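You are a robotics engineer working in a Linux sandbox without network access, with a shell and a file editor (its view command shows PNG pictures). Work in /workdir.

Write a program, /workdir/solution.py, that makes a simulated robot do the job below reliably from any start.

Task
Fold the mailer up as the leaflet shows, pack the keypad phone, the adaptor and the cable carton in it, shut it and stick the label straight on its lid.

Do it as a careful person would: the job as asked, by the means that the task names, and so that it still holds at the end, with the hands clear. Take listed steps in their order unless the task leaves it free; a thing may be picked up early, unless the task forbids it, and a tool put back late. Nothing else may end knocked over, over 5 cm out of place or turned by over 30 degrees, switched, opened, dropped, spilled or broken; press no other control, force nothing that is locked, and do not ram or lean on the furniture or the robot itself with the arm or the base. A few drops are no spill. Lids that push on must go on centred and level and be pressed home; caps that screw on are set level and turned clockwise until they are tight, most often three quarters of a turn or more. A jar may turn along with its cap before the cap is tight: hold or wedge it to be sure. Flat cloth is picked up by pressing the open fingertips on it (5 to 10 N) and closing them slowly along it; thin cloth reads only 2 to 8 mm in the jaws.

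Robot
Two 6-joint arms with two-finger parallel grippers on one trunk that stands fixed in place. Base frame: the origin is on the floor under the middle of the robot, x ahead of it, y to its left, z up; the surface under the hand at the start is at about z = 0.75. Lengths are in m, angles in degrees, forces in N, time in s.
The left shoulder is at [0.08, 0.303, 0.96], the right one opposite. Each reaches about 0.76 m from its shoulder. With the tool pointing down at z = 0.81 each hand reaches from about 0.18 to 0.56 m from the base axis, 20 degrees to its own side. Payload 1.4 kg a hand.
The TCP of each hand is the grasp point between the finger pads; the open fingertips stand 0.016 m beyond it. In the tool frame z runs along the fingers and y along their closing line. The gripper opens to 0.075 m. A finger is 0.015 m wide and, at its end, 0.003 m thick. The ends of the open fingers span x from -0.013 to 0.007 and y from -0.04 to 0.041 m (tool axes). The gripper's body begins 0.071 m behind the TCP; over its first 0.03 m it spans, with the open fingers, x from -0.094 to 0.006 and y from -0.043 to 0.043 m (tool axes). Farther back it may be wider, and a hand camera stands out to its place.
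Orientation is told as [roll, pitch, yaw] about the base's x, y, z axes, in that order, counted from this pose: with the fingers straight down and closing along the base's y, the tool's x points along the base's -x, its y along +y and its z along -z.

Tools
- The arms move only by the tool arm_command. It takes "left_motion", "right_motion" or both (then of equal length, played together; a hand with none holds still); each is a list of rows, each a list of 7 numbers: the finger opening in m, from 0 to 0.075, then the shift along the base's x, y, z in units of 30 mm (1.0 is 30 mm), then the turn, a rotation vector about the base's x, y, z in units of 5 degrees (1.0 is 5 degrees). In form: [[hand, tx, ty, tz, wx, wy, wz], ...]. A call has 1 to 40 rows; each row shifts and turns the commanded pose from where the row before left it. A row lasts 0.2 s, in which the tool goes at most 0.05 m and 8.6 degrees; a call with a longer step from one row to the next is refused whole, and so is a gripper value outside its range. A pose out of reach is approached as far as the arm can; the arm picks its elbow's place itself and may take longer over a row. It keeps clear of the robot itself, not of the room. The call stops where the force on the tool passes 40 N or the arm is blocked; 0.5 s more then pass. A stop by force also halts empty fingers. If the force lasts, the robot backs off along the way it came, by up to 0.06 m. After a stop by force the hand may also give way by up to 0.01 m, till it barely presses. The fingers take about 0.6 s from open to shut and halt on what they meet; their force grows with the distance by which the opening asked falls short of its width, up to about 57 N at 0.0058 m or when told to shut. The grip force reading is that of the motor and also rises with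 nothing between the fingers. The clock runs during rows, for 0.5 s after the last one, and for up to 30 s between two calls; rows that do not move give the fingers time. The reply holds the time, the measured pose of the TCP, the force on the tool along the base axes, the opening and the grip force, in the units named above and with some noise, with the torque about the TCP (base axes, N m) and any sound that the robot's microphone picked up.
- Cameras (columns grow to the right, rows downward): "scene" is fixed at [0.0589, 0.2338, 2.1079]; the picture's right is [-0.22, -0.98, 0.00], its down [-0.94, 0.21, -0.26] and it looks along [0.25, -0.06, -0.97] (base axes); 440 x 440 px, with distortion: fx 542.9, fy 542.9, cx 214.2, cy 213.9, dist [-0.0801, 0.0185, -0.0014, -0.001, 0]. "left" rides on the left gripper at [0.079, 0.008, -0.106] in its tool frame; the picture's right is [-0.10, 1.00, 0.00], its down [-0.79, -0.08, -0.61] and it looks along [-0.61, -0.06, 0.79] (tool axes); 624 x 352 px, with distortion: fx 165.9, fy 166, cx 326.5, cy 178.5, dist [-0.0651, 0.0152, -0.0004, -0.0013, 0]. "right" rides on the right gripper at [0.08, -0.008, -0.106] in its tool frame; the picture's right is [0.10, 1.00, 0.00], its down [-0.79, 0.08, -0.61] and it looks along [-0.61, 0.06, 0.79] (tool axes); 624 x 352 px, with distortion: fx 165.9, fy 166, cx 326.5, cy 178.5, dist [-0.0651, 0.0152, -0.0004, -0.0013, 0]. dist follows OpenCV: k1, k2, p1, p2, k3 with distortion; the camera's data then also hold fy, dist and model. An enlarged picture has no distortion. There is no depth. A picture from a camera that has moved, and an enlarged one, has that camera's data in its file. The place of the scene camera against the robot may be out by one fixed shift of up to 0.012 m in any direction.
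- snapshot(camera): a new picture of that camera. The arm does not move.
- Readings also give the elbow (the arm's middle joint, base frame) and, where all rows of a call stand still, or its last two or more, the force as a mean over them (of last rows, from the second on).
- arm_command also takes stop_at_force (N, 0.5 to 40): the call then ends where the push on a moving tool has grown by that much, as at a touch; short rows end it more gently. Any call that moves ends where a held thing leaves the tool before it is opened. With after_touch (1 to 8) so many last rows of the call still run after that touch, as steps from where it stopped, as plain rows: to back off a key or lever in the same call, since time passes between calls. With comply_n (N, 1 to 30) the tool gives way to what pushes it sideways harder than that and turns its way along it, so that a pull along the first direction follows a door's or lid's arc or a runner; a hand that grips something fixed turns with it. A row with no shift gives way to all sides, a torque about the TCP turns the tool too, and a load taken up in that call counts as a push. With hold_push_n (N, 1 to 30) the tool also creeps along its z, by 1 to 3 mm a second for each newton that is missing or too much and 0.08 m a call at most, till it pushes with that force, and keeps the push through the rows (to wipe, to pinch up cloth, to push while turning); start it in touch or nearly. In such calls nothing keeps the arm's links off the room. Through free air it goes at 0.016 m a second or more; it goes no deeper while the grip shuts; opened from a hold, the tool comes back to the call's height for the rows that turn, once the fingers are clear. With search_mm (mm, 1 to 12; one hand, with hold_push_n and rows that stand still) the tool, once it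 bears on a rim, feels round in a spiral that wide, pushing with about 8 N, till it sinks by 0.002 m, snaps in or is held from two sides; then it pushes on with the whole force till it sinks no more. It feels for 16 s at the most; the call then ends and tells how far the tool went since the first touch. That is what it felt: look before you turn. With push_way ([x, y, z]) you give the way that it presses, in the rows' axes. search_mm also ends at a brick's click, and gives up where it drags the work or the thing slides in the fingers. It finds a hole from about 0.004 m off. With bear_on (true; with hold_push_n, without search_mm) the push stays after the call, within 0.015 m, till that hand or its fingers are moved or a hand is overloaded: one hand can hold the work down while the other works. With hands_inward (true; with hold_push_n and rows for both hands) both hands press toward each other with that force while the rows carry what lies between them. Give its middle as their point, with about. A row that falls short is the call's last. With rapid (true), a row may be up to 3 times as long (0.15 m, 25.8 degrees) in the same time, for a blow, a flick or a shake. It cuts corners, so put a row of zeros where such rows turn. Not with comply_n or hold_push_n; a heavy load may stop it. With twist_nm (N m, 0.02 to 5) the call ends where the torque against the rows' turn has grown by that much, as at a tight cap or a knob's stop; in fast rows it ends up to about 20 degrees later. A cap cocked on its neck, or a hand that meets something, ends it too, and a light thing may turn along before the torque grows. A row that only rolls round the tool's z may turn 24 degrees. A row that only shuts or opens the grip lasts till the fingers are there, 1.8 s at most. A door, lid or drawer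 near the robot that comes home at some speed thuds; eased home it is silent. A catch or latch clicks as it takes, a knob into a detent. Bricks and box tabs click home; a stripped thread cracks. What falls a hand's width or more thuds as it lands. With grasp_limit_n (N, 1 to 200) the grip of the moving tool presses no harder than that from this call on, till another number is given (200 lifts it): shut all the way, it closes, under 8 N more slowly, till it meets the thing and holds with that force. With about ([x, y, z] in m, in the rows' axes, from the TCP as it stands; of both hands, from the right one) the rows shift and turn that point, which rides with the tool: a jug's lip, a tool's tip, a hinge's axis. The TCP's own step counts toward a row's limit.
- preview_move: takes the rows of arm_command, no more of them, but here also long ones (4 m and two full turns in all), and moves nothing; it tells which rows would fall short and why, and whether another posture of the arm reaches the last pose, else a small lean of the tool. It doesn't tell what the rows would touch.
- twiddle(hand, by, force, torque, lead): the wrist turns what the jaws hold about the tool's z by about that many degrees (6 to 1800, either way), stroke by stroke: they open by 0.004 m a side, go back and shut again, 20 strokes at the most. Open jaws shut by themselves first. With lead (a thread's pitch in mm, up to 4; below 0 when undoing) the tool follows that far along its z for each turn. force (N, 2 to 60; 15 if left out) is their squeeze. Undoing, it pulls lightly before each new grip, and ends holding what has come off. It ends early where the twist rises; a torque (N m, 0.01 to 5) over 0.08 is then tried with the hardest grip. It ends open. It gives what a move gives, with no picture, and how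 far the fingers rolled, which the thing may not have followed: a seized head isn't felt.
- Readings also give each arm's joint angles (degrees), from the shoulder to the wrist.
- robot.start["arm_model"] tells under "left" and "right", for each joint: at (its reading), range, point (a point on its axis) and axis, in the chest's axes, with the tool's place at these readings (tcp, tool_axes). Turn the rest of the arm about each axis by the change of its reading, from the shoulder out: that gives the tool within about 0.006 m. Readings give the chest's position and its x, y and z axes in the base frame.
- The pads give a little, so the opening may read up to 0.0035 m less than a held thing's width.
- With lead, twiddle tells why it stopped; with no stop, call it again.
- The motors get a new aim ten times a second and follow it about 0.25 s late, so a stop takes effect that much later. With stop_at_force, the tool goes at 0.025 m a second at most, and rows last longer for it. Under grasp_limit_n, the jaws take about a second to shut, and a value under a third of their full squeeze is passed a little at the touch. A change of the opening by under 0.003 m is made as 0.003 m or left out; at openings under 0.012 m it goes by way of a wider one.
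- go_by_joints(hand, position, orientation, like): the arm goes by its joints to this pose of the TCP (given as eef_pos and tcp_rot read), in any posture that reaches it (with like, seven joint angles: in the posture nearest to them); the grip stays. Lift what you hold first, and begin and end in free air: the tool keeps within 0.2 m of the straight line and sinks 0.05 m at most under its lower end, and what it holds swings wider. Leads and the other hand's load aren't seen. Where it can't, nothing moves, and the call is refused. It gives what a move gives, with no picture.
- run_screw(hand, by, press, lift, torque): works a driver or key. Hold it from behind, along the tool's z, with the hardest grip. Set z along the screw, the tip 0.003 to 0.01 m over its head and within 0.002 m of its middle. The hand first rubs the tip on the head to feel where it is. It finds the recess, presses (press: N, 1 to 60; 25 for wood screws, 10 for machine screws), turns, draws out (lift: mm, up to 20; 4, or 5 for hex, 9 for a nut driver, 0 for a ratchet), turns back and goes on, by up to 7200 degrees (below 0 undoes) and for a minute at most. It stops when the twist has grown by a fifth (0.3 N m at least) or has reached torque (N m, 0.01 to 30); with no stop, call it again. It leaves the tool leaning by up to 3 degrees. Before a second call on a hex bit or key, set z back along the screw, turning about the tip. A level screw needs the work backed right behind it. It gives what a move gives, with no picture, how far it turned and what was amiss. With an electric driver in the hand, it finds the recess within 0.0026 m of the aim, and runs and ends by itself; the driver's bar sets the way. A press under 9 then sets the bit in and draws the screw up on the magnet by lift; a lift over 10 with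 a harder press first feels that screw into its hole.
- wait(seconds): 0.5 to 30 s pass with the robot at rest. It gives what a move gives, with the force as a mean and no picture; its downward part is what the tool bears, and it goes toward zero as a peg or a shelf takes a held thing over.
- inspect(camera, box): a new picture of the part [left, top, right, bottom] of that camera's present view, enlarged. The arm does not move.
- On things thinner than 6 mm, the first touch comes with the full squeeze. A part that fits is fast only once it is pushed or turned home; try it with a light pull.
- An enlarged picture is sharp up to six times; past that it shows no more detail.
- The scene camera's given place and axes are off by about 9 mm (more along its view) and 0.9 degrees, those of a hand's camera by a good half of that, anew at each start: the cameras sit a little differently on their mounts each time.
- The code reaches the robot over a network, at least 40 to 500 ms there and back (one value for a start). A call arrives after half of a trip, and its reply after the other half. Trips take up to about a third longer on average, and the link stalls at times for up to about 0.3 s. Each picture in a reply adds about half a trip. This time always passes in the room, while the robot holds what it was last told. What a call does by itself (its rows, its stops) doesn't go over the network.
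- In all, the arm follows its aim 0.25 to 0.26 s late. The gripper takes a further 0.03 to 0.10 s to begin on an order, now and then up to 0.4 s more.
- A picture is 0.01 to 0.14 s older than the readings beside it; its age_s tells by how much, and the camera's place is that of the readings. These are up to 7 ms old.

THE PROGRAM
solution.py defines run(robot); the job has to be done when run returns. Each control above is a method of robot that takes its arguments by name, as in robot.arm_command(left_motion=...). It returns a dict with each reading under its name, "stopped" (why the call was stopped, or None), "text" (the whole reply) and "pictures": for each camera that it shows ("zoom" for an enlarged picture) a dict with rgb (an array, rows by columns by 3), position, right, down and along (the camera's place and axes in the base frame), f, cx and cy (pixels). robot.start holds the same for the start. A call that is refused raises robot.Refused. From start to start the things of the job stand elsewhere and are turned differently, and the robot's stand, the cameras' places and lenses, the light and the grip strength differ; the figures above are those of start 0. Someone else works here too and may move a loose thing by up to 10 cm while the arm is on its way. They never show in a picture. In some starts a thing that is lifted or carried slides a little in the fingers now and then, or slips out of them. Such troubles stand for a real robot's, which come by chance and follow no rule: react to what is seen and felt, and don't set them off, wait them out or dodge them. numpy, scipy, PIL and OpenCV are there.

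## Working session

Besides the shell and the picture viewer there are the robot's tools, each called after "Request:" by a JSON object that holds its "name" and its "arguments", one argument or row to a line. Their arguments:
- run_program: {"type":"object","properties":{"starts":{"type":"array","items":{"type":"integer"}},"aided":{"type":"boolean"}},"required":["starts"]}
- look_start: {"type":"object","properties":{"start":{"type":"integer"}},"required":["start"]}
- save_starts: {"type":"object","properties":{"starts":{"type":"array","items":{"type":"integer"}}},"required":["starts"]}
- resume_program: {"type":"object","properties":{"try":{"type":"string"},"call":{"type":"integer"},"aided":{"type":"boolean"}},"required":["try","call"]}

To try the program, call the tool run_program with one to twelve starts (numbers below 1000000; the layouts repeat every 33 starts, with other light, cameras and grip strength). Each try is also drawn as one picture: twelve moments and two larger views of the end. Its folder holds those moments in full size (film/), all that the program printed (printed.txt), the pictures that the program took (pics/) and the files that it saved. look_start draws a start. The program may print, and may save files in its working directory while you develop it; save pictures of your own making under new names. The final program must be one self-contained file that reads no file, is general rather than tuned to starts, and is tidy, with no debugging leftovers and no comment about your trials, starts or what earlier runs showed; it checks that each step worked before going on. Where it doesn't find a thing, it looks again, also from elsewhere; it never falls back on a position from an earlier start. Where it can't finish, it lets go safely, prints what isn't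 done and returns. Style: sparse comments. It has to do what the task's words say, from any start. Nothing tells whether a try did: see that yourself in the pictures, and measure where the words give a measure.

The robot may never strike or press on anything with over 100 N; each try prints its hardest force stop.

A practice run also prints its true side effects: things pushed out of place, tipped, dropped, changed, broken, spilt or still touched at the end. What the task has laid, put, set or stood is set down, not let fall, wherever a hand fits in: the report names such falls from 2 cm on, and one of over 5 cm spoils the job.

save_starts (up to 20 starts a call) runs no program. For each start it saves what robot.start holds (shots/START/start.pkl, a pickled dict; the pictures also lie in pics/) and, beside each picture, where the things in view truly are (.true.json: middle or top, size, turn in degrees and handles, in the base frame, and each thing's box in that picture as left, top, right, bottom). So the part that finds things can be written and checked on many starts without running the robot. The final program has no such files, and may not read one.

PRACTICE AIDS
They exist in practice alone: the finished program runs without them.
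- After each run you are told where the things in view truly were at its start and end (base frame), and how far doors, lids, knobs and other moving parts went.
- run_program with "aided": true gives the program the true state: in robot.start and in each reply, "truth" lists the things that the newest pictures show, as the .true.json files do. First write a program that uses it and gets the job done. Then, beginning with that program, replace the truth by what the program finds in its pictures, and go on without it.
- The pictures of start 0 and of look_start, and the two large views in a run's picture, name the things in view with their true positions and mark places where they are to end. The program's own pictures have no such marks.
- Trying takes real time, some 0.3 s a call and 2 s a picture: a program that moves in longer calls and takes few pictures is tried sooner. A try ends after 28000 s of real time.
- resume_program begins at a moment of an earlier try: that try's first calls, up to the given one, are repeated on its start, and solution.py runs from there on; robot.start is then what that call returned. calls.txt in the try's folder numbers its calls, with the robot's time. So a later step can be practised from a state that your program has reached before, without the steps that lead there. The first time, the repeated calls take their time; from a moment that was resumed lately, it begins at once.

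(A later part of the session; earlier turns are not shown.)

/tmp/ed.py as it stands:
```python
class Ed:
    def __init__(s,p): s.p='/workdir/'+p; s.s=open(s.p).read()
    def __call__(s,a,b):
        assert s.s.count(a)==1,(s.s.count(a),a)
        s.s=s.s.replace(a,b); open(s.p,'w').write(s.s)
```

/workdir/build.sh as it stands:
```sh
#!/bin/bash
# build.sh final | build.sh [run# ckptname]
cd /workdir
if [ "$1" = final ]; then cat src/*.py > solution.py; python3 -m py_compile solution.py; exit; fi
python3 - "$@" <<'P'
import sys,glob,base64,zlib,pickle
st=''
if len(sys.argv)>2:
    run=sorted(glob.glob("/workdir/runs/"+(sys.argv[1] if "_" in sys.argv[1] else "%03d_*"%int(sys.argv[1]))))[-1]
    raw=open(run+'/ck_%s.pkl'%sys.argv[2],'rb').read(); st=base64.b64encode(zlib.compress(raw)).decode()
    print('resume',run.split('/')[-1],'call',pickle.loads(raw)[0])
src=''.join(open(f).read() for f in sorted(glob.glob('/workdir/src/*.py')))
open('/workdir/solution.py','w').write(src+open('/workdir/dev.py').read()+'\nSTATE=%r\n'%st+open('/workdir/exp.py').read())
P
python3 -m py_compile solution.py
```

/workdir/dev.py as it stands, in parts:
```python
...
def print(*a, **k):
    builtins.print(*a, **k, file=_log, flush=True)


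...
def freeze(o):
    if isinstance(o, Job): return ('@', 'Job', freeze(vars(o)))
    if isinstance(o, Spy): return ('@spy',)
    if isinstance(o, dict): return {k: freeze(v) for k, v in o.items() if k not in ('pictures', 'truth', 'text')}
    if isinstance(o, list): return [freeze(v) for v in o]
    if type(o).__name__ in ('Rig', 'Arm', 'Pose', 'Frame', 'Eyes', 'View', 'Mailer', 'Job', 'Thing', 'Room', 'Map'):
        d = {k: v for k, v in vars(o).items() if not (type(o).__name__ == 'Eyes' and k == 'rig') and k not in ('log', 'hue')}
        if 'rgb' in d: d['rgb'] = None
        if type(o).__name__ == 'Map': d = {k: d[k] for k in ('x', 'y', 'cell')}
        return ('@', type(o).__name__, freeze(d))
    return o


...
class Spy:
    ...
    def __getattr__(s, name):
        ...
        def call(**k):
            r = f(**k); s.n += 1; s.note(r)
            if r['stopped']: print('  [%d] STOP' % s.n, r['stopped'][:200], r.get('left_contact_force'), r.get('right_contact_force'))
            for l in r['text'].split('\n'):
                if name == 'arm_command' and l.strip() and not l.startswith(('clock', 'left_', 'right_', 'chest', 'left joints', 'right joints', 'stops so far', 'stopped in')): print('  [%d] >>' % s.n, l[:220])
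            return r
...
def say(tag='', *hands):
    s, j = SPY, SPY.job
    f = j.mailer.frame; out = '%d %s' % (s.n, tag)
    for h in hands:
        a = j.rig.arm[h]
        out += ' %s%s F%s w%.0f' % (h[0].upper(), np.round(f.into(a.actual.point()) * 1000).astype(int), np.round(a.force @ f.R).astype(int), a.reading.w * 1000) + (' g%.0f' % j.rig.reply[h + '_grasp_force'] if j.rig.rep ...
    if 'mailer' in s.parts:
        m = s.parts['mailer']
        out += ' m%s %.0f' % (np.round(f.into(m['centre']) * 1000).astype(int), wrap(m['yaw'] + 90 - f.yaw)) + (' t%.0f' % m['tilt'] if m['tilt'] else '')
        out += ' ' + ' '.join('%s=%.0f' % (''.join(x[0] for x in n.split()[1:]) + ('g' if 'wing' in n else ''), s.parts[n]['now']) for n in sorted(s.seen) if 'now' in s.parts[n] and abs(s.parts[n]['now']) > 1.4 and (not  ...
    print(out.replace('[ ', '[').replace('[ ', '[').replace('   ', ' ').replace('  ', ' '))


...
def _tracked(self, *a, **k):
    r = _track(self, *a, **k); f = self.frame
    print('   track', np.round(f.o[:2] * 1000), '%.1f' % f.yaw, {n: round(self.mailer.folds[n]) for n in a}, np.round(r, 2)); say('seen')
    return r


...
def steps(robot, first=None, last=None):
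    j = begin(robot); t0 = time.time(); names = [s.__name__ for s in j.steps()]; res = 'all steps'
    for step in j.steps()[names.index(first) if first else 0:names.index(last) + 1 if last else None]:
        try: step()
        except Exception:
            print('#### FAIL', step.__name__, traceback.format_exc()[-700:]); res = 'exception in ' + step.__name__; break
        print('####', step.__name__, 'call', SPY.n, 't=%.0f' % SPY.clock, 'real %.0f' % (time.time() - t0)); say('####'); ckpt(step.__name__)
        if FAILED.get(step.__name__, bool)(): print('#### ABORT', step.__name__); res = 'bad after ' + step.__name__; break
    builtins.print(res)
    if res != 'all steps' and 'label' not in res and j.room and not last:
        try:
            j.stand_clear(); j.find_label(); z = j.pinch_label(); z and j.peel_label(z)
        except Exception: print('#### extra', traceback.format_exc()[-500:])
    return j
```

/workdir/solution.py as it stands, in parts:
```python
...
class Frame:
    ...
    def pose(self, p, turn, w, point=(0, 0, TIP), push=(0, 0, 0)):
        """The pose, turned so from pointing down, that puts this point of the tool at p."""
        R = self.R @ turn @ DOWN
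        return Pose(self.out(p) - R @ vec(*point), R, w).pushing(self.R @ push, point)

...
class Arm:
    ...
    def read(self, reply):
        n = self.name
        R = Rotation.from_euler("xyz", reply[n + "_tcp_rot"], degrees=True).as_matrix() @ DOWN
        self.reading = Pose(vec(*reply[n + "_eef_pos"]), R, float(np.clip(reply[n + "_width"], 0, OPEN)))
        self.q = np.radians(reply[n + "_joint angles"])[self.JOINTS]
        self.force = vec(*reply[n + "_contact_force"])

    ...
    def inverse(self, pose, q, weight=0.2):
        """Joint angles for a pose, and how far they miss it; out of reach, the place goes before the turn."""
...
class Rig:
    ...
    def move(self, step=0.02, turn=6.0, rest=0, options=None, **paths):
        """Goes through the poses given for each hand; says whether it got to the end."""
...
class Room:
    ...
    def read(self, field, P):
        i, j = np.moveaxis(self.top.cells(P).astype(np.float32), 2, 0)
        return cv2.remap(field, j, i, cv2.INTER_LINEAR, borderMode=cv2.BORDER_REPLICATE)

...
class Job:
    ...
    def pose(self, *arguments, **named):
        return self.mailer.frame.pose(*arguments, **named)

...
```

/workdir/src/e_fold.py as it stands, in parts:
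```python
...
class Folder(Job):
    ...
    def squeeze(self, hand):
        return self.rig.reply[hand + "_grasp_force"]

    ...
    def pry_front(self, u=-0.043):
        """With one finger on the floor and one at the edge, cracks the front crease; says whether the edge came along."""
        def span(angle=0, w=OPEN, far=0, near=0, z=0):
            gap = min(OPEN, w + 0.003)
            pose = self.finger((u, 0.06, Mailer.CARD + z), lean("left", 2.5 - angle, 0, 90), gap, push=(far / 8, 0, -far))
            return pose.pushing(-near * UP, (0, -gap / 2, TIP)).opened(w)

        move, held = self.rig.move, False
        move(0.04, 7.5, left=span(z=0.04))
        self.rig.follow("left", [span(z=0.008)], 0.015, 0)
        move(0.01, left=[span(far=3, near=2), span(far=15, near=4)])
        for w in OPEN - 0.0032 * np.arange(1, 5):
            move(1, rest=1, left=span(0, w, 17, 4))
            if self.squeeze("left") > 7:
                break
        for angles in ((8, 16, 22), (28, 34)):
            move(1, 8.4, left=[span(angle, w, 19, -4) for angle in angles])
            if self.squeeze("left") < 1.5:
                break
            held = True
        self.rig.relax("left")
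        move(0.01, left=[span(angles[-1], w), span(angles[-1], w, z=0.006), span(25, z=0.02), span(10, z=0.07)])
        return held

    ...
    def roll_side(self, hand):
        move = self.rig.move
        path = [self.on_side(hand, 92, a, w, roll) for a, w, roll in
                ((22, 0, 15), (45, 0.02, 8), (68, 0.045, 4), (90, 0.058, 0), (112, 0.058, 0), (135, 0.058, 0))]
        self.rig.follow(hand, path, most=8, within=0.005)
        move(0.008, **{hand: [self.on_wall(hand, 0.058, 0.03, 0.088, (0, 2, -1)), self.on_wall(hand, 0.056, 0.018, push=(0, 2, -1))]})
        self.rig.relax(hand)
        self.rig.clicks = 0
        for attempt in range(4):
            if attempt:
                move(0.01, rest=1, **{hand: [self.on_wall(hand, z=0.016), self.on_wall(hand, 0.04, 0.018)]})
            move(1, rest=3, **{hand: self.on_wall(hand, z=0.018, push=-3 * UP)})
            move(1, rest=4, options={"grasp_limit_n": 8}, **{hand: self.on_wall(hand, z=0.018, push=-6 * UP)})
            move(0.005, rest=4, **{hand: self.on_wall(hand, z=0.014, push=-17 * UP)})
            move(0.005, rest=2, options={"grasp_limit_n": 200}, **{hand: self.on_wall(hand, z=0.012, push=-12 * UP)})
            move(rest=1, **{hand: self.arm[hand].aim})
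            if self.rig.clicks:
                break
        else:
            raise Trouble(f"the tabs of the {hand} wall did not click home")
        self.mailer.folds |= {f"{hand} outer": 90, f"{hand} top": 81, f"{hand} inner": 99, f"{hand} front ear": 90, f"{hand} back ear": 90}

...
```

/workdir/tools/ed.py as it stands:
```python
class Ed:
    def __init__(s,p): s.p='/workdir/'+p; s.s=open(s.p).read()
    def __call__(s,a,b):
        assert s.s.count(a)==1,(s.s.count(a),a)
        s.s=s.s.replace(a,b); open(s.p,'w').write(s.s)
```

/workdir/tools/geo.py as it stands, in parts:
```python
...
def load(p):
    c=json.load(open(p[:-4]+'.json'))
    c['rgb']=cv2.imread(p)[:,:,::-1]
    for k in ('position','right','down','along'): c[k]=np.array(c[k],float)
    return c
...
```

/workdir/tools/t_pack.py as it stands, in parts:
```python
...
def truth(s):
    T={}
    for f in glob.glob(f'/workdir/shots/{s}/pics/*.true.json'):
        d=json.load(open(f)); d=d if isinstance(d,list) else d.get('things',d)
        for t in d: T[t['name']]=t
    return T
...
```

```bash
cd /workdir && cat > /tmp/e.py <<'E'
exec(open('/workdir/tools/ed.py').read())
r=Ed('dev.py')
r("{n: round(self.mailer.folds[n]) for n in a}, np.round(r, 2)); say('seen')","{n: round(self.mailer.folds[n]) for n in a}, r); say('seen')")
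r=Ed('src/e_fold.py')
r("move(0.01, left=[span(far=3, near=2), span(far=15, near=4)])","move(0.004, left=[span(), span(far=2, near=1), span(far=6, near=2), span(far=15, near=4)])")
r('if self.squeeze("left") > 7:','if self.squeeze("left") > 10.5:')
E
python3 /tmp/e.py
cat > tools/smoke.py <<'E'
"""Runs solution.py (dev build) against a kinematic fake robot: catches Python errors only."""
import sys, os, pickle, copy, time, builtins
import numpy as np
from scipy.spatial.transform import Rotation as Rot
os.makedirs('/tmp/smoke', exist_ok=True); os.chdir('/tmp/smoke')
G = {'__name__': 'solution'}
exec(compile(open('/workdir/solution.py').read(), 'solution.py', 'exec'), G)
N = int(sys.argv[1]) if len(sys.argv) > 1 else 22
START = pickle.load(open('/workdir/shots/%d/start.pkl' % N, 'rb'))
import json, glob, cv2
class Fake:
    class Refused(Exception): pass
    def __init__(s):
        s.start = dict(START); s.t = 0.0
        s.truth = json.load(open(glob.glob('/workdir/shots/%d/pics/*scene.true.json' % N)[0]))
        s.truth = s.truth if isinstance(s.truth, list) else list(s.truth.values())[0]
        s.start['truth'] = s.truth
        s.arm = {h: G['Arm'](h, START) for h in G['HANDS']}
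        s.pose = {h: copy.deepcopy(a.reading) for h, a in s.arm.items()}; s.rows = 0; s.calls = 0; s.pics = 0
    def reply(s, **k):
        r = dict(clock=s.t, stopped=None, text='clock: 0\nheard: click, click' if s.clicking else 'clock: 0', pictures={}, truth=s.truth)
        for h, a in s.arm.items():
            p = s.pose[h]; a.q, miss = a.inverse(p, a.q)
            r[h + '_eef_pos'] = p.p.tolist(); r[h + '_tcp_rot'] = Rot.from_matrix(p.R @ G['DOWN']).as_euler('xyz', degrees=True).tolist()
            r[h + '_width'] = max(p.w, s.width); q = np.zeros(7); q[a.JOINTS] = np.degrees(a.q); r[h + '_joint angles'] = q.tolist()
            r[h + '_contact_force'] = [0, 0, 0]; r[h + '_grasp_force'] = 20.0; r[h + '_torque'] = [0, 0, 0]
        return r | k
    clicking = False; width = 0.003
    def arm_command(s, **k):
        s.calls += 1; n = set()
        s.clicking = k.get('grasp_limit_n') == 8
        for h in s.arm:
            rows = k.get(h + '_motion')
            if rows is None: continue
            json.dumps(rows, allow_nan=False); assert 1 <= len(rows) <= 40; n.add(len(rows))
            for w, *d in rows:
                d = np.array(d); assert 0 <= w <= .075 and np.linalg.norm(d[:3]) * .03 <= .05 and np.linalg.norm(d[3:]) * 5 <= 8.6
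                p = s.pose[h]; s.pose[h] = G['Pose'](p.p + .03 * d[:3], G['expm'](np.radians(5 * d[3:])) @ p.R, w)
                s.arm[h].q, _ = s.arm[h].inverse(s.pose[h], s.arm[h].q)
        assert len(n) == 1; s.rows += max(n); s.t += .2 * max(n) + .8
        return s.reply()
    def preview_move(s, **k): return dict(text='ok', stopped=None)
    def wait(s, seconds): s.t += seconds; return s.reply()
    def snapshot(s, camera): s.pics += 1; s.t += .5; return s.reply(pictures={camera: START['pictures'][camera]})
    def inspect(s, camera, box):
        s.pics += 1; s.t += .5; p = dict(START['pictures'][camera]); l, t, r, b = box; H, W = p['rgb'].shape[:2]
        assert 0 <= l < r <= W and 0 <= t < b <= H, box
        k = max(H, W) / max(r - l, b - t)
        p['rgb'] = cv2.resize(p['rgb'][t:b, l:r], None, fx=k, fy=k); p['f'] *= k; p['fy'] = p.get('fy', p['f'] / k) * k
        p['cx'] = (p['cx'] - l + .5) * k - .5; p['cy'] = (p['cy'] - t + .5) * k - .5
        return s.reply(pictures={'zoom': p})
def force(owner, name, result, run=True):
    f = owner[name] if isinstance(owner, dict) else getattr(owner, name)
    def g(*a, **k):
        try: r = f(*a, **k) if run else None
        except G['Trouble']: r = None
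        return result(r, *a, **k)
    owner.__setitem__(name, g) if isinstance(owner, dict) else setattr(owner, name, g)
exec(open('/workdir/tools/smoke_stubs.py').read())
robot = Fake(); t0 = time.time()
G['run'](robot)
print('calls', robot.calls, 'rows', robot.rows, 'pics', robot.pics, 'sim t %.0f' % robot.t, 'real %.0f' % (time.time() - t0))
if os.path.exists('log.txt'): os.system('grep -A12 "#### FAIL\|#### extra" log.txt; grep "^#### " log.txt')
E
cat > tools/smoke_stubs.py <<'E'
Job, Packer, Thing, Mailer, Frame, Worker, Eyes = (G[n] for n in 'Job Packer Thing Mailer Frame Worker Eyes'.split())
if 'FAILED' in G: G['FAILED'].clear()
force(Job, 'measure', lambda r, j, *n, **k: (Mailer(j.frame, j.mailer.folds | ({'back': 87} if j.mailer.folds['back'] > 50 else {})), .9))
force(Eyes, 'calibrate', lambda r, e, s, t, m: (m, np.zeros(3)), run=False)
_find = Job.find_blank
def find(j):
    if j.room is None: _find(j)
Job.find_blank = find
def dragged(r, j, frames):
    if r: j.mailer.frame = frames[-1]
    return r
force(Job, 'drag', dragged)
force(Thing, 'in_place', lambda r, *a: True)
force(Packer, 'holds', lambda r, *a: True)
force(Packer, 'spot', lambda r, j, t, *a: t.frame or r)
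_fit = G['fit_label']
G['fit_label'] = lambda view, frame, z, spread, reaches: _fit(view, frame, z, spread, reaches) if len(reaches) == 3 else (frame, z, 1.0)
E
./build.sh && time python3 tools/smoke.py 22 2>&1 | tail -40
```

```text
/workdir/tools/smoke.py:63: SyntaxWarning: invalid escape sequence '\|'
  if os.path.exists('log.txt'): os.system('grep -A12 "#### FAIL\|#### extra" log.txt; grep "^#### " log.txt')
#### FAIL survey Traceback (most recent call last):
  File "solution.py", line 2183, in steps
    try: step()
         ~~~~^^
  File "solution.py", line 1833, in survey
    self.find_blank()
    ~~~~~~~~~~~~~~~^^
  File "<string>", line 7, in find
  File "solution.py", line 2121, in g
    r = f(self, *a, **k)
  File "solution.py", line 1121, in find_blank
    raise Trouble("the flat mailer is not to be seen")
solution.Trouble: the flat mailer is not to be seen
#### FAIL survey Traceback (most recent call last):
exception in survey
calls 1 rows 10 pics 3 sim t 4 real 2
real	0m2.761s
user	0m2.586s
sys	0m0.153s
```

```bash
cd /workdir && ls -d runs/079*; cat tools/data.py; python3 -c "
import pickle
d=pickle.load(open('runs/079_start22/data.pkl','rb')) if __import__('os').path.exists('runs/079_start22/data.pkl') else None
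print(type(d), d and list(d))"; ls runs/087_start131 runs/087_start131/pics | head -60
```

```text
runs/079_start101
runs/079_start103
runs/079_start104
runs/079_start108
runs/079_start109
runs/079_start116
runs/079_start118
runs/079_start119
runs/079_start120
runs/079_start125
runs/079_start127
runs/079_start131
exec(open('/workdir/tools/opt.py').read())
DATA={f.split('start')[1].split('/')[0]:pickle.load(open(f,'rb')) for f in sorted(glob.glob('/workdir/runs/079_*/data.pkl'))}
def tile(ims,cols,name='a'):
    ims=list(ims)
    while len(ims)%cols: ims.append(ims[0]*0)
    cv2.imwrite(f'/workdir/view/{name}.png',np.vstack([np.hstack(ims[i:i+cols]) for i in range(0,len(ims),cols)]))
<class 'NoneType'> None
runs/087_start131:
calls.txt
ck_make_room.pkl
ck_place_blank.pkl
ck_survey.pkl
film
film.png
log.txt
meas_089.pkl
pics
printed.txt
solution.py

runs/087_start131/pics:
000_left.json
000_left.png
000_right.json
000_right.png
000_scene.json
000_scene.png
002_zoom.json
002_zoom.png
003_zoom.json
003_zoom.png
006_left.json
006_left.png
008_left.json
008_left.png
013_right.json
013_right.png
016_right.json
016_right.png
020_zoom.json
020_zoom.png
021_zoom.json
021_zoom.png
022_zoom.json
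022_zoom.png
023_zoom.json
023_zoom.png
024_zoom.json
024_zoom.png
025_scene.json
025_scene.png
026_zoom.json
026_zoom.png
037_zoom.json
037_zoom.png
045_zoom.json
045_zoom.png
047_zoom.json
047_zoom.png
050_left.json
050_left.png
052_left.json
052_left.png
053_zoom.json
053_zoom.png
056_left.json
056_left.png
```

```bash
cd /workdir && cat runs/087_start131/pics/025_scene.json | head -30; python3 - <<'E'
exec(open('/workdir/tools/ed.py').read())
r=Ed('tools/smoke.py')
r("N = int(sys.argv[1]) if len(sys.argv) > 1 else 22\n","RUN = '/workdir/runs/' + (sys.argv[1] if len(sys.argv) > 1 else '087_start131'); N = int(RUN.split('start')[1]) % 33\n")
r("class Fake:","""def load(f): return json.load(open(f[:-4] + '.json')) | {'rgb': cv2.imread(f)[..., ::-1].copy()}
START['pictures']['scene'] = load(sorted(glob.glob(RUN + '/pics/*_scene.png'))[1])
class Fake:""")
r('''grep -A12 "#### FAIL\\|#### extra" log.txt''','''grep -E -A12 "#### (FAIL|extra)" log.txt''')
E
time python3 tools/smoke.py 2>&1 | tail -40
```

```text
{"position": [0.3302, 0.1861, 1.8303], "right": [-0.733, -0.6802, 0.0], "down": [-0.6768, 0.7293, -0.1], "along": [0.068, -0.0733, -0.995], "f": 348.7, "cx": 214.2, "cy": 213.9, "fy": 348.7, "dist": [-0.0801, 0.0185, -0.0014, -0.001, 0], "model": "radial", "age_s": 0.038}#### FAIL place_blank arn_cameras(FINE)
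           ~~~~~~~~~~~~~~~~~~^^^^^^
  File "solution.py", line 1821, in learn_cameras
    self.calibrate(frame or self.frame, places)
    ~~~~~~~~~~~~~~^^^^^^^^^^^^^^^^^^^^^^^^^^^^^
  File "solution.py", line 2121, in g
    r = f(self, *a, **k)
  File "solution.py", line 1148, in calibrate
    px = self.eyes.finger_tips(close) if close else None
         ~~~~~~~~~~~~~~~~~~~~~^^^^^^^
  File "solution.py", line 666, in finger_tips
    patch = cv2.GaussianBlur(light[top:int(y + 22 * mm), left:int(x + 14 * mm)], (0, 0), 0.8)
cv2.error: OpenCV(4.12.0) /io/opencv/modules/imgproc/src/smooth.dispatch.cpp:618: error: (-215:Assertion failed) !_src.empty() in function 'GaussianBlur'
#### survey call 21 t=32 real 2
#### make_room call 21 t=32 real 5
#### FAIL place_blank arn_cameras(FINE)
exception in place_blank
calls 47 rows 278 pics 26 sim t 106 real 9
real	0m9.878s
user	0m9.626s
sys	0m0.685s
```

```bash
cd /workdir && python3 - <<'E'
exec(open('/workdir/tools/ed.py').read())
r=Ed('tools/smoke.py')
r("    def snapshot(s, camera): s.pics += 1; s.t += .5; return s.reply(pictures={camera: START['pictures'][camera]})",
"""    def pic(s, camera):
        p = dict(START['pictures'][camera])
        if camera in s.arm:
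            a, b = s.first[camera], s.pose[camera]; T = b.R @ a.R.T
            p['position'] = b.p + T @ (np.array(p['position']) - a.p)
            for k in ('right', 'down', 'along'): p[k] = T @ np.array(p[k])
        return p
    def snapshot(s, camera): s.pics += 1; s.t += .5; return s.reply(pictures={camera: s.pic(camera)})""")
r("p = dict(START['pictures'][camera]); l, t","p = s.pic(camera); l, t")
r("s.rows = 0;","s.first = dict(s.pose); s.rows = 0;")
E
time python3 tools/smoke.py 2>&1 | tail -40
```

```text
#### survey call 21 t=32 real 2
#### make_room call 21 t=32 real 5
#### place_blank call 71 t=104 real 7
#### fold_ends call 139 t=234 real 10
#### fold_left_ears call 190 t=325 real 14
#### fold_right_ears call 223 t=381 real 15
#### fold_left_side call 250 t=424 real 16
#### fold_right_side call 296 t=494 real 17
#### pack_all call 390 t=618 real 21
#### fold_flaps call 457 t=733 real 24
#### shut call 478 t=766 real 25
#### stick_label call 522 t=855 real 26
all steps
calls 448 rows 2342 pics 57 sim t 855 real 27
real	0m27.363s
user	0m26.920s
sys	0m0.809s
```

Request:
{"name": "run_program", "arguments": {
  "starts": [1,3,6,7,8,10,12,13,4,17,22,131],
  "aided": true
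}}

```text
start 1: the program ran to its end; ended at 587 s after 360 calls; force stops 0; side effects: mp label is still touched; picture: runs/088_start1/film.png
truly, at the start (base frame, m): mailer middle [0.401, -0.03, 0.751], turned -91.0 degrees; keypad phone middle [0.352, 0.323, 0.758], turned 20.0 degrees; mailer inside top [0.405, -0.03, 0.753], turned -91.0 degrees; adaptor middle [0.521, 0.245, 0.761], turned 39.0 degrees; cable carton middle [0.472, 0.347, 0.759], turned -30.0 degrees; label middle [0.472, -0.26, 0.825], turned -97.0 degrees; mailer right front ear middle [0.314, -0.144, 0.751], turned to -0.0 degrees (shut 90.0, open 0.0); mailer front wall middle [0.316, -0.028, 0.751], turned to 0.0 degrees (shut 90.0, open 0.0); mailer right outer wall middle [0.398, -0.157, 0.751], turned to -0.0 degrees (shut 90.0, open 0.0); mailer right wall top middle [0.397, -0.192, 0.751], turned to 0.0 degrees (shut 90.0, open 0.0); mailer right inner wall middle [0.396, -0.227, 0.751], turned to 0.0 degrees (shut 90.0, open 0.0); mailer right back ear middle [0.482, -0.148, 0.751], turned to 0.0 degrees (shut 90.0, open 0.0); mailer back wall middle [0.487, -0.032, 0.751], turned to -0.0 degrees (shut 90.0, open 0.0); mailer left front ear middle [0.32, 0.088, 0.751], turned to -0.0 degrees (shut 90.0, open 0.0); green lead middle [0.353, 0.451, 0.752]; mailer left outer wall middle [0.404, 0.097, 0.751], turned to -0.0 degrees (shut 90.0, open 0.0)
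truly, at the end (base frame, m): mailer middle [0.324, 0.001, 0.752], turned -33.0 degrees; keypad phone middle [0.624, 0.293, 0.758], turned 75.0 degrees; mailer inside top [0.326, 0.004, 0.753], turned -33.0 degrees; adaptor middle [0.272, 0.338, 0.761], turned 164.0 degrees; cable carton middle [0.472, 0.347, 0.759], turned -30.0 degrees; label middle [0.472, -0.225, 0.914], turned -93.0 degrees; label feeder middle [0.523, -0.266, 0.787], turned -97.0 degrees; mailer right front ear middle [0.378, -0.128, 0.77], turned to 0.1 degrees (shut 90.0, open 0.0); mailer right inner wall middle [0.488, -0.107, 0.752], turned to 0.0 degrees (shut 90.0, open 0.0); blue lead middle [0.353, 0.563, 0.752]; mailer right wall top middle [0.459, -0.088, 0.752], turned to -0.0 degrees (shut 90.0, open 0.0); mailer right outer wall middle [0.43, -0.069, 0.752], turned to 0.0 degrees (shut 90.0, open 0.0); green lead middle [0.353, 0.451, 0.752]; mailer right lid wing middle [0.464, 0.017, 0.861], turned to 0.2 degrees (shut 90.0, open 0.0); mailer right back ear middle [0.455, -0.011, 0.78], turned to 0.6 degrees (shut 90.0, open 0.0); mailer front wall middle [0.281, -0.065, 0.771], turned to 37.7 degrees (shut 90.0, open 0.0)
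truly, parts that move: mailer right front ear turns from 90 (shut) to 0 (open) degrees: -0 at the start, -0 to 0.1 on the way, 0.1 at the end; mailer front wall turns from 90 (shut) to 0 (open) degrees: 0 at the start, 0 to 98.6 on the way, 37.7 at the end; mailer right outer wall turns from 90 (shut) to 0 (open) degrees: -0 at the start, -0.1 to 2.7 on the way, 0 at the end; mailer right wall top turns from 90 (shut) to 0 (open) degrees: 0 at the start, -1 to 1.2 on the way, -0 at the end; mailer right inner wall turns from 90 (shut) to 0 (open) degrees: 0 at the start, 0 to 1.4 on the way, 0 at the end; mailer right back ear turns from 90 (shut) to 0 (open) degrees: 0 at the start, -6.5 to 0.6 on the way, 0.6 at the end; mailer back wall turns from 90 (shut) to 0 (open) degrees: -0 at the start, -0.4 to 140.2 on the way, 73.1 at the end; mailer left front ear turns from 90 (shut) to 0 (open) degrees: -0 at the start, -0 to -0 on the way, -0 at the end
bad after fold_left_ears

start 3: the program ran to its end; ended at 864 s after 496 calls; force stops 0; side effects: mp label is still touched; mp box left side is still touched; picture: runs/088_start3/film.png
truly, at the start (base frame, m): mailer middle [0.424, -0.012, 0.751], turned -90.0 degrees; keypad phone middle [0.419, 0.319, 0.758], turned 101.0 degrees; mailer inside top [0.428, -0.012, 0.753], turned -90.0 degrees; adaptor middle [0.715, 0.196, 0.761], turned -148.0 degrees; cable carton middle [0.555, 0.261, 0.759], turned -12.0 degrees; label middle [0.509, -0.29, 0.825], turned -117.0 degrees; blue lead middle [0.403, 0.513, 0.752]; green lead middle [0.403, 0.401, 0.752]; mailer right inner wall middle [0.426, -0.209, 0.751], turned to 0.0 degrees (shut 90.0, open 0.0); label feeder middle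 [0.554, -0.314, 0.787], turned -117.0 degrees; blue plug middle [0.511, 0.489, 0.755], turned -90.0 degrees; blue plug middle [0.51, 0.537, 0.754], turned -90.0 degrees; green plug middle [0.512, 0.425, 0.756], turned -90.0 degrees; yellow plug middle [0.514, 0.599, 0.755], turned -90.0 degrees; green plug middle [0.512, 0.377, 0.756], turned -90.0 degrees; mailer right wall top middle [0.425, -0.174, 0.751], turned to 0.0 degrees (shut 90.0, open 0.0)
truly, at the end (base frame, m): cable carton middle [0.415, 0.112, 0.759], turned -85.0 degrees; label middle [0.521, -0.265, 0.913], turned -114.0 degrees; label feeder middle [0.554, -0.314, 0.787], turned -117.0 degrees; blue lead middle [0.403, 0.513, 0.752]; mailer right lid wing middle [0.352, -0.023, 0.866], turned to -1.2 degrees (shut 90.0, open 0.0); green lead middle [0.403, 0.401, 0.752]; mailer right wall top middle [0.328, -0.028, 0.819], turned to 93.9 degrees (shut 90.0, open 0.0); blue plug middle [0.51, 0.537, 0.754], turned -90.0 degrees; yellow plug middle [0.514, 0.599, 0.755], turned -90.0 degrees; blue plug middle [0.511, 0.489, 0.755], turned -90.0 degrees; green plug middle [0.512, 0.425, 0.756], turned -90.0 degrees; mailer tuck flap middle [0.24, 0.027, 0.922], turned to 0.8 degrees (shut 90.0, open 0.0); green plug middle [0.512, 0.377, 0.756], turned -90.0 degrees; mailer lid middle [0.28, 0.057, 0.859], turned to 32.6 degrees (shut 90.0, open 0.0); mailer back wall middle [0.309, 0.076, 0.786], turned to 90.7 degrees (shut 90.0, open 0.0); mailer left lid wing middle [0.208, 0.137, 0.852], turned to -1.3 degrees (shut 90.0, open 0.0)
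truly, parts that move: mailer right inner wall turns from 90 (shut) to 0 (open) degrees: 0 at the start, 0 to 109.8 on the way, 85.4 at the end; mailer right wall top turns from 90 (shut) to 0 (open) degrees: 0 at the start, -1 to 99.4 on the way, 93.9 at the end; mailer left outer wall turns from 90 (shut) to 0 (open) degrees: -0 at the start, -0 to 90.4 on the way, 89.6 at the end; mailer left front ear turns from 90 (shut) to 0 (open) degrees: -0 at the start, -0 to 172 on the way, 89.5 at the end; mailer front wall turns from 90 (shut) to 0 (open) degrees: 0 at the start, 0 to 104 on the way, 89.6 at the end; mailer left wall top turns from 90 (shut) to 0 (open) degrees: 0 at the start, -0.1 to 98.2 on the way, 83.5 at the end; mailer left back ear turns from 90 (shut) to 0 (open) degrees: 0 at the start, -8.5 to 163.8 on the way, 89.5 at the end; mailer back wall turns from 90 (shut) to 0 (open) degrees: -0 at the start, -0 to 144.9 on the way, 90.7 at the end
bad after shut

start 6: the program ran to its end; ended at 36 s after 18 calls; force stops 0; side effects: none; picture: runs/088_start6/film.png
truly, at the start (base frame, m): mailer middle [0.38, 0.025, 0.751], turned -74.0 degrees; keypad phone middle [0.426, 0.333, 0.758], turned 113.0 degrees; mailer inside top [0.384, 0.026, 0.753], turned -74.0 degrees; adaptor middle [0.656, 0.244, 0.761], turned -109.0 degrees; cable carton middle [0.539, 0.268, 0.759], turned -123.0 degrees; label middle [0.52, -0.287, 0.825], turned -97.0 degrees; mailer left inner wall middle [0.325, 0.213, 0.751], turned to 0.0 degrees (shut 90.0, open 0.0); mailer right front ear middle [0.333, -0.111, 0.751], turned to -0.0 degrees (shut 90.0, open 0.0); mailer left wall top middle [0.335, 0.18, 0.751], turned to 0.0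 degrees (shut 90.0, open 0.0); mailer left outer wall middle [0.344, 0.147, 0.751], turned to -0.0 degrees (shut 90.0, open 0.0); mailer front wall middle [0.299, 0.001, 0.751], turned to -0.0 degrees (shut 90.0, open 0.0); mailer right outer wall middle [0.416, -0.098, 0.751], turned to -0.0 degrees (shut 90.0, open 0.0); mailer left back ear middle [0.428, 0.16, 0.751], turned to 0.0 degrees (shut 90.0, open 0.0); mailer right wall top middle [0.426, -0.131, 0.751], turned to 0.0 degrees (shut 90.0, open 0.0); mailer left front ear middle [0.267, 0.112, 0.751], turned to -0.0 degrees (shut 90.0, open 0.0); mailer right inner wall middle [0.436, -0.164, 0.751], turned to 0.0 degrees (shut 90.0, open 0.0)
truly, at the end (base frame, m): mailer middle [0.38, 0.025, 0.751], turned -74.0 degrees; keypad phone middle [0.426, 0.333, 0.758], turned 113.0 degrees; mailer inside top [0.384, 0.026, 0.753], turned -74.0 degrees; adaptor middle [0.656, 0.244, 0.761], turned -109.0 degrees; cable carton middle [0.539, 0.268, 0.759], turned -123.0 degrees; label middle [0.52, -0.287, 0.825], turned -97.0 degrees; blue lead middle [0.403, 0.563, 0.752]; green lead middle [0.403, 0.451, 0.752]; blue plug middle [0.511, 0.539, 0.755], turned -90.0 degrees; blue plug middle [0.51, 0.587, 0.754], turned -90.0 degrees; green plug middle [0.512, 0.475, 0.756], turned -90.0 degrees; yellow plug middle [0.514, 0.649, 0.755], turned -90.0 degrees; green plug middle [0.512, 0.427, 0.756], turned -90.0 degrees; mailer left inner wall middle [0.325, 0.213, 0.751], turned to 0.0 degrees (shut 90.0, open 0.0); label feeder middle [0.571, -0.293, 0.787], turned -97.0 degrees; mailer right inner wall middle [0.436, -0.164, 0.751], turned to 0.0 degrees (shut 90.0, open 0.0)
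truly, parts that move: mailer left inner wall turns from 90 (shut) to 0 (open) degrees: 0 at the start, 0 to 0 on the way, 0 at the end; mailer right front ear turns from 90 (shut) to 0 (open) degrees: -0 at the start, -0 to -0 on the way, -0 at the end; mailer left wall top turns from 90 (shut) to 0 (open) degrees: 0 at the start, 0 to 0 on the way, 0 at the end; mailer left outer wall turns from 90 (shut) to 0 (open) degrees: -0 at the start, -0 to -0 on the way, -0 at the end; mailer front wall turns from 90 (shut) to 0 (open) degrees: -0 at the start, -0 to -0 on the way, -0 at the end; mailer right outer wall turns from 90 (shut) to 0 (open) degrees: -0 at the start, -0 to -0 on the way, -0 at the end; mailer left back ear turns from 90 (shut) to 0 (open) degrees: 0 at the start, 0 to 0 on the way, 0 at the end; mailer right wall top turns from 90 (shut) to 0 (open) degrees: 0 at the start, 0 to 0 on the way, 0 at the end
exception in survey

start 7: the program ran to its end; ended at 510 s after 350 calls; force stops 3, the hardest at 43 N; side effects: mp label is still touched; picture: runs/088_start7/film.png
truly, at the start (base frame, m): mailer middle [0.422, 0.122, 0.751], turned -86.0 degrees; keypad phone middle [0.379, 0.41, 0.758], turned -145.0 degrees; mailer inside top [0.426, 0.122, 0.753], turned -86.0 degrees; adaptor middle [0.545, 0.344, 0.761], turned 160.0 degrees; cable carton middle [0.557, 0.441, 0.759], turned 120.0 degrees; label middle [0.393, -0.222, 0.825], turned -85.0 degrees; mailer right front ear middle [0.347, 0.0, 0.751], turned to -0.0 degrees (shut 90.0, open 0.0); mailer front wall middle [0.337, 0.115, 0.751], turned to 0.0 degrees (shut 90.0, open 0.0); mailer right outer wall middle [0.432, -0.005, 0.751], turned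 to -0.0 degrees (shut 90.0, open 0.0); mailer right wall top middle [0.435, -0.04, 0.751], turned to 0.0 degrees (shut 90.0, open 0.0); mailer right inner wall middle [0.438, -0.074, 0.751], turned to 0.0 degrees (shut 90.0, open 0.0); mailer left front ear middle [0.329, 0.231, 0.751], turned to -0.0 degrees (shut 90.0, open 0.0); mailer right back ear middle [0.515, 0.013, 0.751], turned to 0.0 degrees (shut 90.0, open 0.0); mailer left inner wall middle [0.407, 0.318, 0.751], turned to 0.0 degrees (shut 90.0, open 0.0); mailer left wall top middle [0.409, 0.284, 0.751], turned to 0.0 degrees (shut 90.0, open 0.0); mailer left outer wall middle [0.412, 0.249, 0.751], turned to -0.0 degrees (shut 90.0, open 0.0)
truly, at the end (base frame, m): mailer middle [0.48, 0.078, 0.751], turned -100.0 degrees; keypad phone middle [0.466, 0.454, 0.758], turned -149.0 degrees; mailer inside top [0.484, 0.078, 0.753], turned -100.0 degrees; adaptor middle [0.585, 0.342, 0.761], turned 92.0 degrees; cable carton middle [0.557, 0.441, 0.759], turned 120.0 degrees; label middle [0.386, -0.194, 0.907], turned -81.0 degrees; label feeder middle [0.444, -0.218, 0.787], turned -85.0 degrees; mailer right inner wall middle [0.447, -0.115, 0.753], turned to 0.9 degrees (shut 90.0, open 0.0); mailer right wall top middle [0.453, -0.082, 0.752], turned to 0.9 degrees (shut 90.0, open 0.0); mailer right lid wing middle [0.544, -0.042, 0.863], turned to -1.2 degrees (shut 90.0, open 0.0); mailer right outer wall middle [0.458, -0.047, 0.752], turned to 0.0 degrees (shut 90.0, open 0.0); mailer right front ear middle [0.41, -0.004, 0.79], turned to 88.6 degrees (shut 90.0, open 0.0); green lead middle [0.403, 0.551, 0.752]; mailer right back ear middle [0.502, -0.02, 0.787], turned to 88.0 degrees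 (shut 90.0, open 0.0); blue lead middle [0.403, 0.663, 0.752]; green plug middle [0.512, 0.575, 0.756], turned -90.0 degrees
truly, parts that move: mailer right front ear turns from 90 (shut) to 0 (open) degrees: -0 at the start, -0 to 172 on the way, 88.6 at the end; mailer front wall turns from 90 (shut) to 0 (open) degrees: 0 at the start, 0 to 103.3 on the way, 50.3 at the end; mailer right outer wall turns from 90 (shut) to 0 (open) degrees: -0 at the start, -0 to 8.7 on the way, 0 at the end; mailer right wall top turns from 90 (shut) to 0 (open) degrees: 0 at the start, -1 to 2.1 on the way, 0.9 at the end; mailer right inner wall turns from 90 (shut) to 0 (open) degrees: 0 at the start, 0 to 1.6 on the way, 0.9 at the end; mailer left front ear turns from 90 (shut) to 0 (open) degrees: -0 at the start, -0 to 170.6 on the way, 86.8 at the end; mailer right back ear turns from 90 (shut) to 0 (open) degrees: 0 at the start, -13 to 170.8 on the way, 88 at the end; mailer left inner wall turns from 90 (shut) to 0 (open) degrees: 0 at the start, 0 to 149.8 on the way, 90.3 at the end
exception in fold_left_side

start 8: the program ran to its end; ended at 689 s after 393 calls; force stops 0; side effects: mp label is still touched; picture: runs/088_start8/film.png
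truly, at the start (base frame, m): mailer middle [0.446, 0.042, 0.751], turned -111.0 degrees; keypad phone middle [0.412, 0.26, 0.758], turned -65.0 degrees; mailer inside top [0.449, 0.041, 0.753], turned -111.0 degrees; adaptor middle [0.633, 0.246, 0.761], turned 156.0 degrees; cable carton middle [0.726, 0.126, 0.759], turned -166.0 degrees; label middle [0.545, -0.3, 0.825], turned -116.0 degrees; mailer right front ear middle [0.326, -0.036, 0.751], turned to -0.0 degrees (shut 90.0, open 0.0); mailer left front ear middle [0.408, 0.181, 0.751], turned to -0.0 degrees (shut 90.0, open 0.0); mailer right wall top middle [0.388, -0.109, 0.751], turned to 0.0 degrees (shut 90.0, open 0.0); mailer front wall middle [0.366, 0.073, 0.751], turned to 0.0 degrees (shut 90.0, open 0.0); mailer right inner wall middle [0.376, -0.141, 0.751], turned to 0.0 degrees (shut 90.0, open 0.0); mailer right outer wall middle [0.4, -0.077, 0.751], turned to -0.0 degrees (shut 90.0, open 0.0); mailer left outer wall middle [0.491, 0.162, 0.751], turned to -0.0 degrees (shut 90.0, open 0.0); mailer left wall top middle [0.503, 0.194, 0.751], turned to 0.0 degrees (shut 90.0, open 0.0); mailer left inner wall middle [0.515, 0.226, 0.751], turned to 0.0 degrees (shut 90.0, open 0.0); mailer right back ear middle [0.483, -0.096, 0.751], turned to 0.0 degrees (shut 90.0, open 0.0)
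truly, at the end (base frame, m): mailer middle [0.358, -0.098, 0.751], turned -61.0 degrees; keypad phone middle [0.359, -0.094, 0.761], turned -146.0 degrees; adaptor middle [0.437, -0.041, 0.786], turned -18.0 degrees; cable carton middle [0.726, 0.126, 0.759], turned -166.0 degrees; label middle [0.553, -0.269, 0.913], turned -112.0 degrees; mailer right lid wing middle [0.439, -0.177, 0.863], turned to -1.3 degrees (shut 90.0, open 0.0); label feeder middle [0.591, -0.322, 0.787], turned -116.0 degrees; mailer right wall top middle [0.403, -0.179, 0.815], turned to 84.0 degrees (shut 90.0, open 0.0); mailer right outer wall middle [0.405, -0.182, 0.783], turned to 89.6 degrees (shut 90.0, open 0.0); mailer right inner wall middle [0.401, -0.176, 0.784], turned to 95.3 degrees (shut 90.0, open 0.0); mailer tuck flap middle [0.359, -0.098, 0.937], turned to -0.5 degrees (shut 90.0, open 0.0); mailer lid middle [0.386, -0.083, 0.863], turned to 21.8 degrees (shut 90.0, open 0.0); mailer front wall middle [0.311, -0.124, 0.783], turned to 89.5 degrees (shut 90.0, open 0.0); blue lead middle [0.453, 0.513, 0.752]; green lead middle [0.453, 0.401, 0.752]; mailer left wall top middle [0.314, -0.017, 0.815], turned to 87.4 degrees (shut 90.0, open 0.0)
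truly, parts that move: mailer right front ear turns from 90 (shut) to 0 (open) degrees: -0 at the start, -0 to 172 on the way, 89.5 at the end; mailer left front ear turns from 90 (shut) to 0 (open) degrees: -0 at the start, -0 to 172 on the way, 89.5 at the end; mailer right wall top turns from 90 (shut) to 0 (open) degrees: 0 at the start, -0.9 to 98.2 on the way, 84 at the end; mailer front wall turns from 90 (shut) to 0 (open) degrees: 0 at the start, 0 to 98.4 on the way, 89.5 at the end; mailer right inner wall turns from 90 (shut) to 0 (open) degrees: 0 at the start, 0 to 109.5 on the way, 95.3 at the end; mailer right outer wall turns from 90 (shut) to 0 (open) degrees: -0 at the start, -0.1 to 90.4 on the way, 89.6 at the end; mailer left outer wall turns from 90 (shut) to 0 (open) degrees: -0 at the start, -0 to 90.4 on the way, 89.6 at the end; mailer left wall top turns from 90 (shut) to 0 (open) degrees: 0 at the start, -0.2 to 98.7 on the way, 87.4 at the end
exception in pack_all

start 10: the program ran to its end; ended at 838 s after 541 calls; force stops 1, the hardest at 40 N; side effects: none; picture: runs/088_start10/film.png
truly, at the start (base frame, m): mailer middle [0.433, -0.086, 0.751], turned -119.0 degrees; keypad phone middle [0.331, 0.172, 0.758], turned -11.0 degrees; mailer inside top [0.437, -0.088, 0.753], turned -119.0 degrees; adaptor middle [0.514, 0.205, 0.761], turned 3.0 degrees; cable carton middle [0.417, 0.198, 0.759], turned -5.0 degrees; label middle [0.393, -0.408, 0.825], turned -98.0 degrees; label feeder middle [0.444, -0.415, 0.787], turned -98.0 degrees; mailer left front ear middle [0.416, 0.056, 0.751], turned to -0.0 degrees (shut 90.0, open 0.0); mailer right inner wall middle [0.337, -0.258, 0.751],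 turned to 0.0 degrees (shut 90.0, open 0.0); mailer right wall top middle [0.354, -0.228, 0.751], turned to 0.0 degrees (shut 90.0, open 0.0); mailer front wall middle [0.359, -0.045, 0.751], turned to 0.0 degrees (shut 90.0, open 0.0); mailer left outer wall middle [0.495, 0.025, 0.751], turned to -0.0 degrees (shut 90.0, open 0.0); green lead middle [0.403, 0.351, 0.752]; mailer left wall top middle [0.512, 0.055, 0.751], turned to 0.0 degrees (shut 90.0, open 0.0); mailer left inner wall middle [0.529, 0.085, 0.751], turned to 0.0 degrees (shut 90.0, open 0.0); mailer right outer wall middle [0.371, -0.198, 0.751], turned to -0.0 degrees (shut 90.0, open 0.0)
truly, at the end (base frame, m): mailer middle [0.391, 0.052, 0.751], turned -81.0 degrees; keypad phone middle [0.399, 0.062, 0.761], turned -172.0 degrees; adaptor middle [0.395, 0.052, 0.781], turned 102.0 degrees; cable carton middle [0.389, 0.101, 0.779], turned -78.0 degrees; label middle [0.384, 0.058, 0.824], turned -85.0 degrees; label feeder middle [0.444, -0.415, 0.787], turned -98.0 degrees; blue lead middle [0.403, 0.463, 0.752]; green lead middle [0.403, 0.351, 0.752]; yellow plug middle [0.514, 0.549, 0.755], turned -90.0 degrees; blue plug middle [0.51, 0.487, 0.754], turned -90.0 degrees; blue plug middle [0.511, 0.439, 0.755], turned -90.0 degrees; green plug middle [0.512, 0.375, 0.756], turned -90.0 degrees; green plug middle [0.512, 0.327, 0.756], turned -90.0 degrees; mailer left lid wing middle [0.377, 0.158, 0.83], turned to -21.2 degrees (shut 90.0, open 0.0)
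truly, parts that move: mailer left front ear turns from 90 (shut) to 0 (open) degrees: -0 at the start, -0 to 172 on the way, 89.5 at the end; mailer right inner wall turns from 90 (shut) to 0 (open) degrees: 0 at the start, 0 to 110.9 on the way, 91.7 at the end; mailer right wall top turns from 90 (shut) to 0 (open) degrees: 0 at the start, -0.9 to 99.1 on the way, 87.7 at the end; mailer front wall turns from 90 (shut) to 0 (open) degrees: 0 at the start, 0 to 98.8 on the way, 89.4 at the end; mailer left outer wall turns from 90 (shut) to 0 (open) degrees: -0 at the start, -0 to 90.4 on the way, 89.5 at the end; mailer left wall top turns from 90 (shut) to 0 (open) degrees: 0 at the start, -0.1 to 98.2 on the way, 93.7 at the end; mailer left inner wall turns from 90 (shut) to 0 (open) degrees: 0 at the start, 0 to 100.9 on the way, 85.6 at the end; mailer right outer wall turns from 90 (shut) to 0 (open) degrees: -0 at the start, -0.2 to 90.4 on the way, 89.5 at the end
all steps

start 12: the program ran to its end; ended at 967 s after 566 calls; force stops 2, the hardest at 40 N; side effects: none; picture: runs/088_start12/film.png
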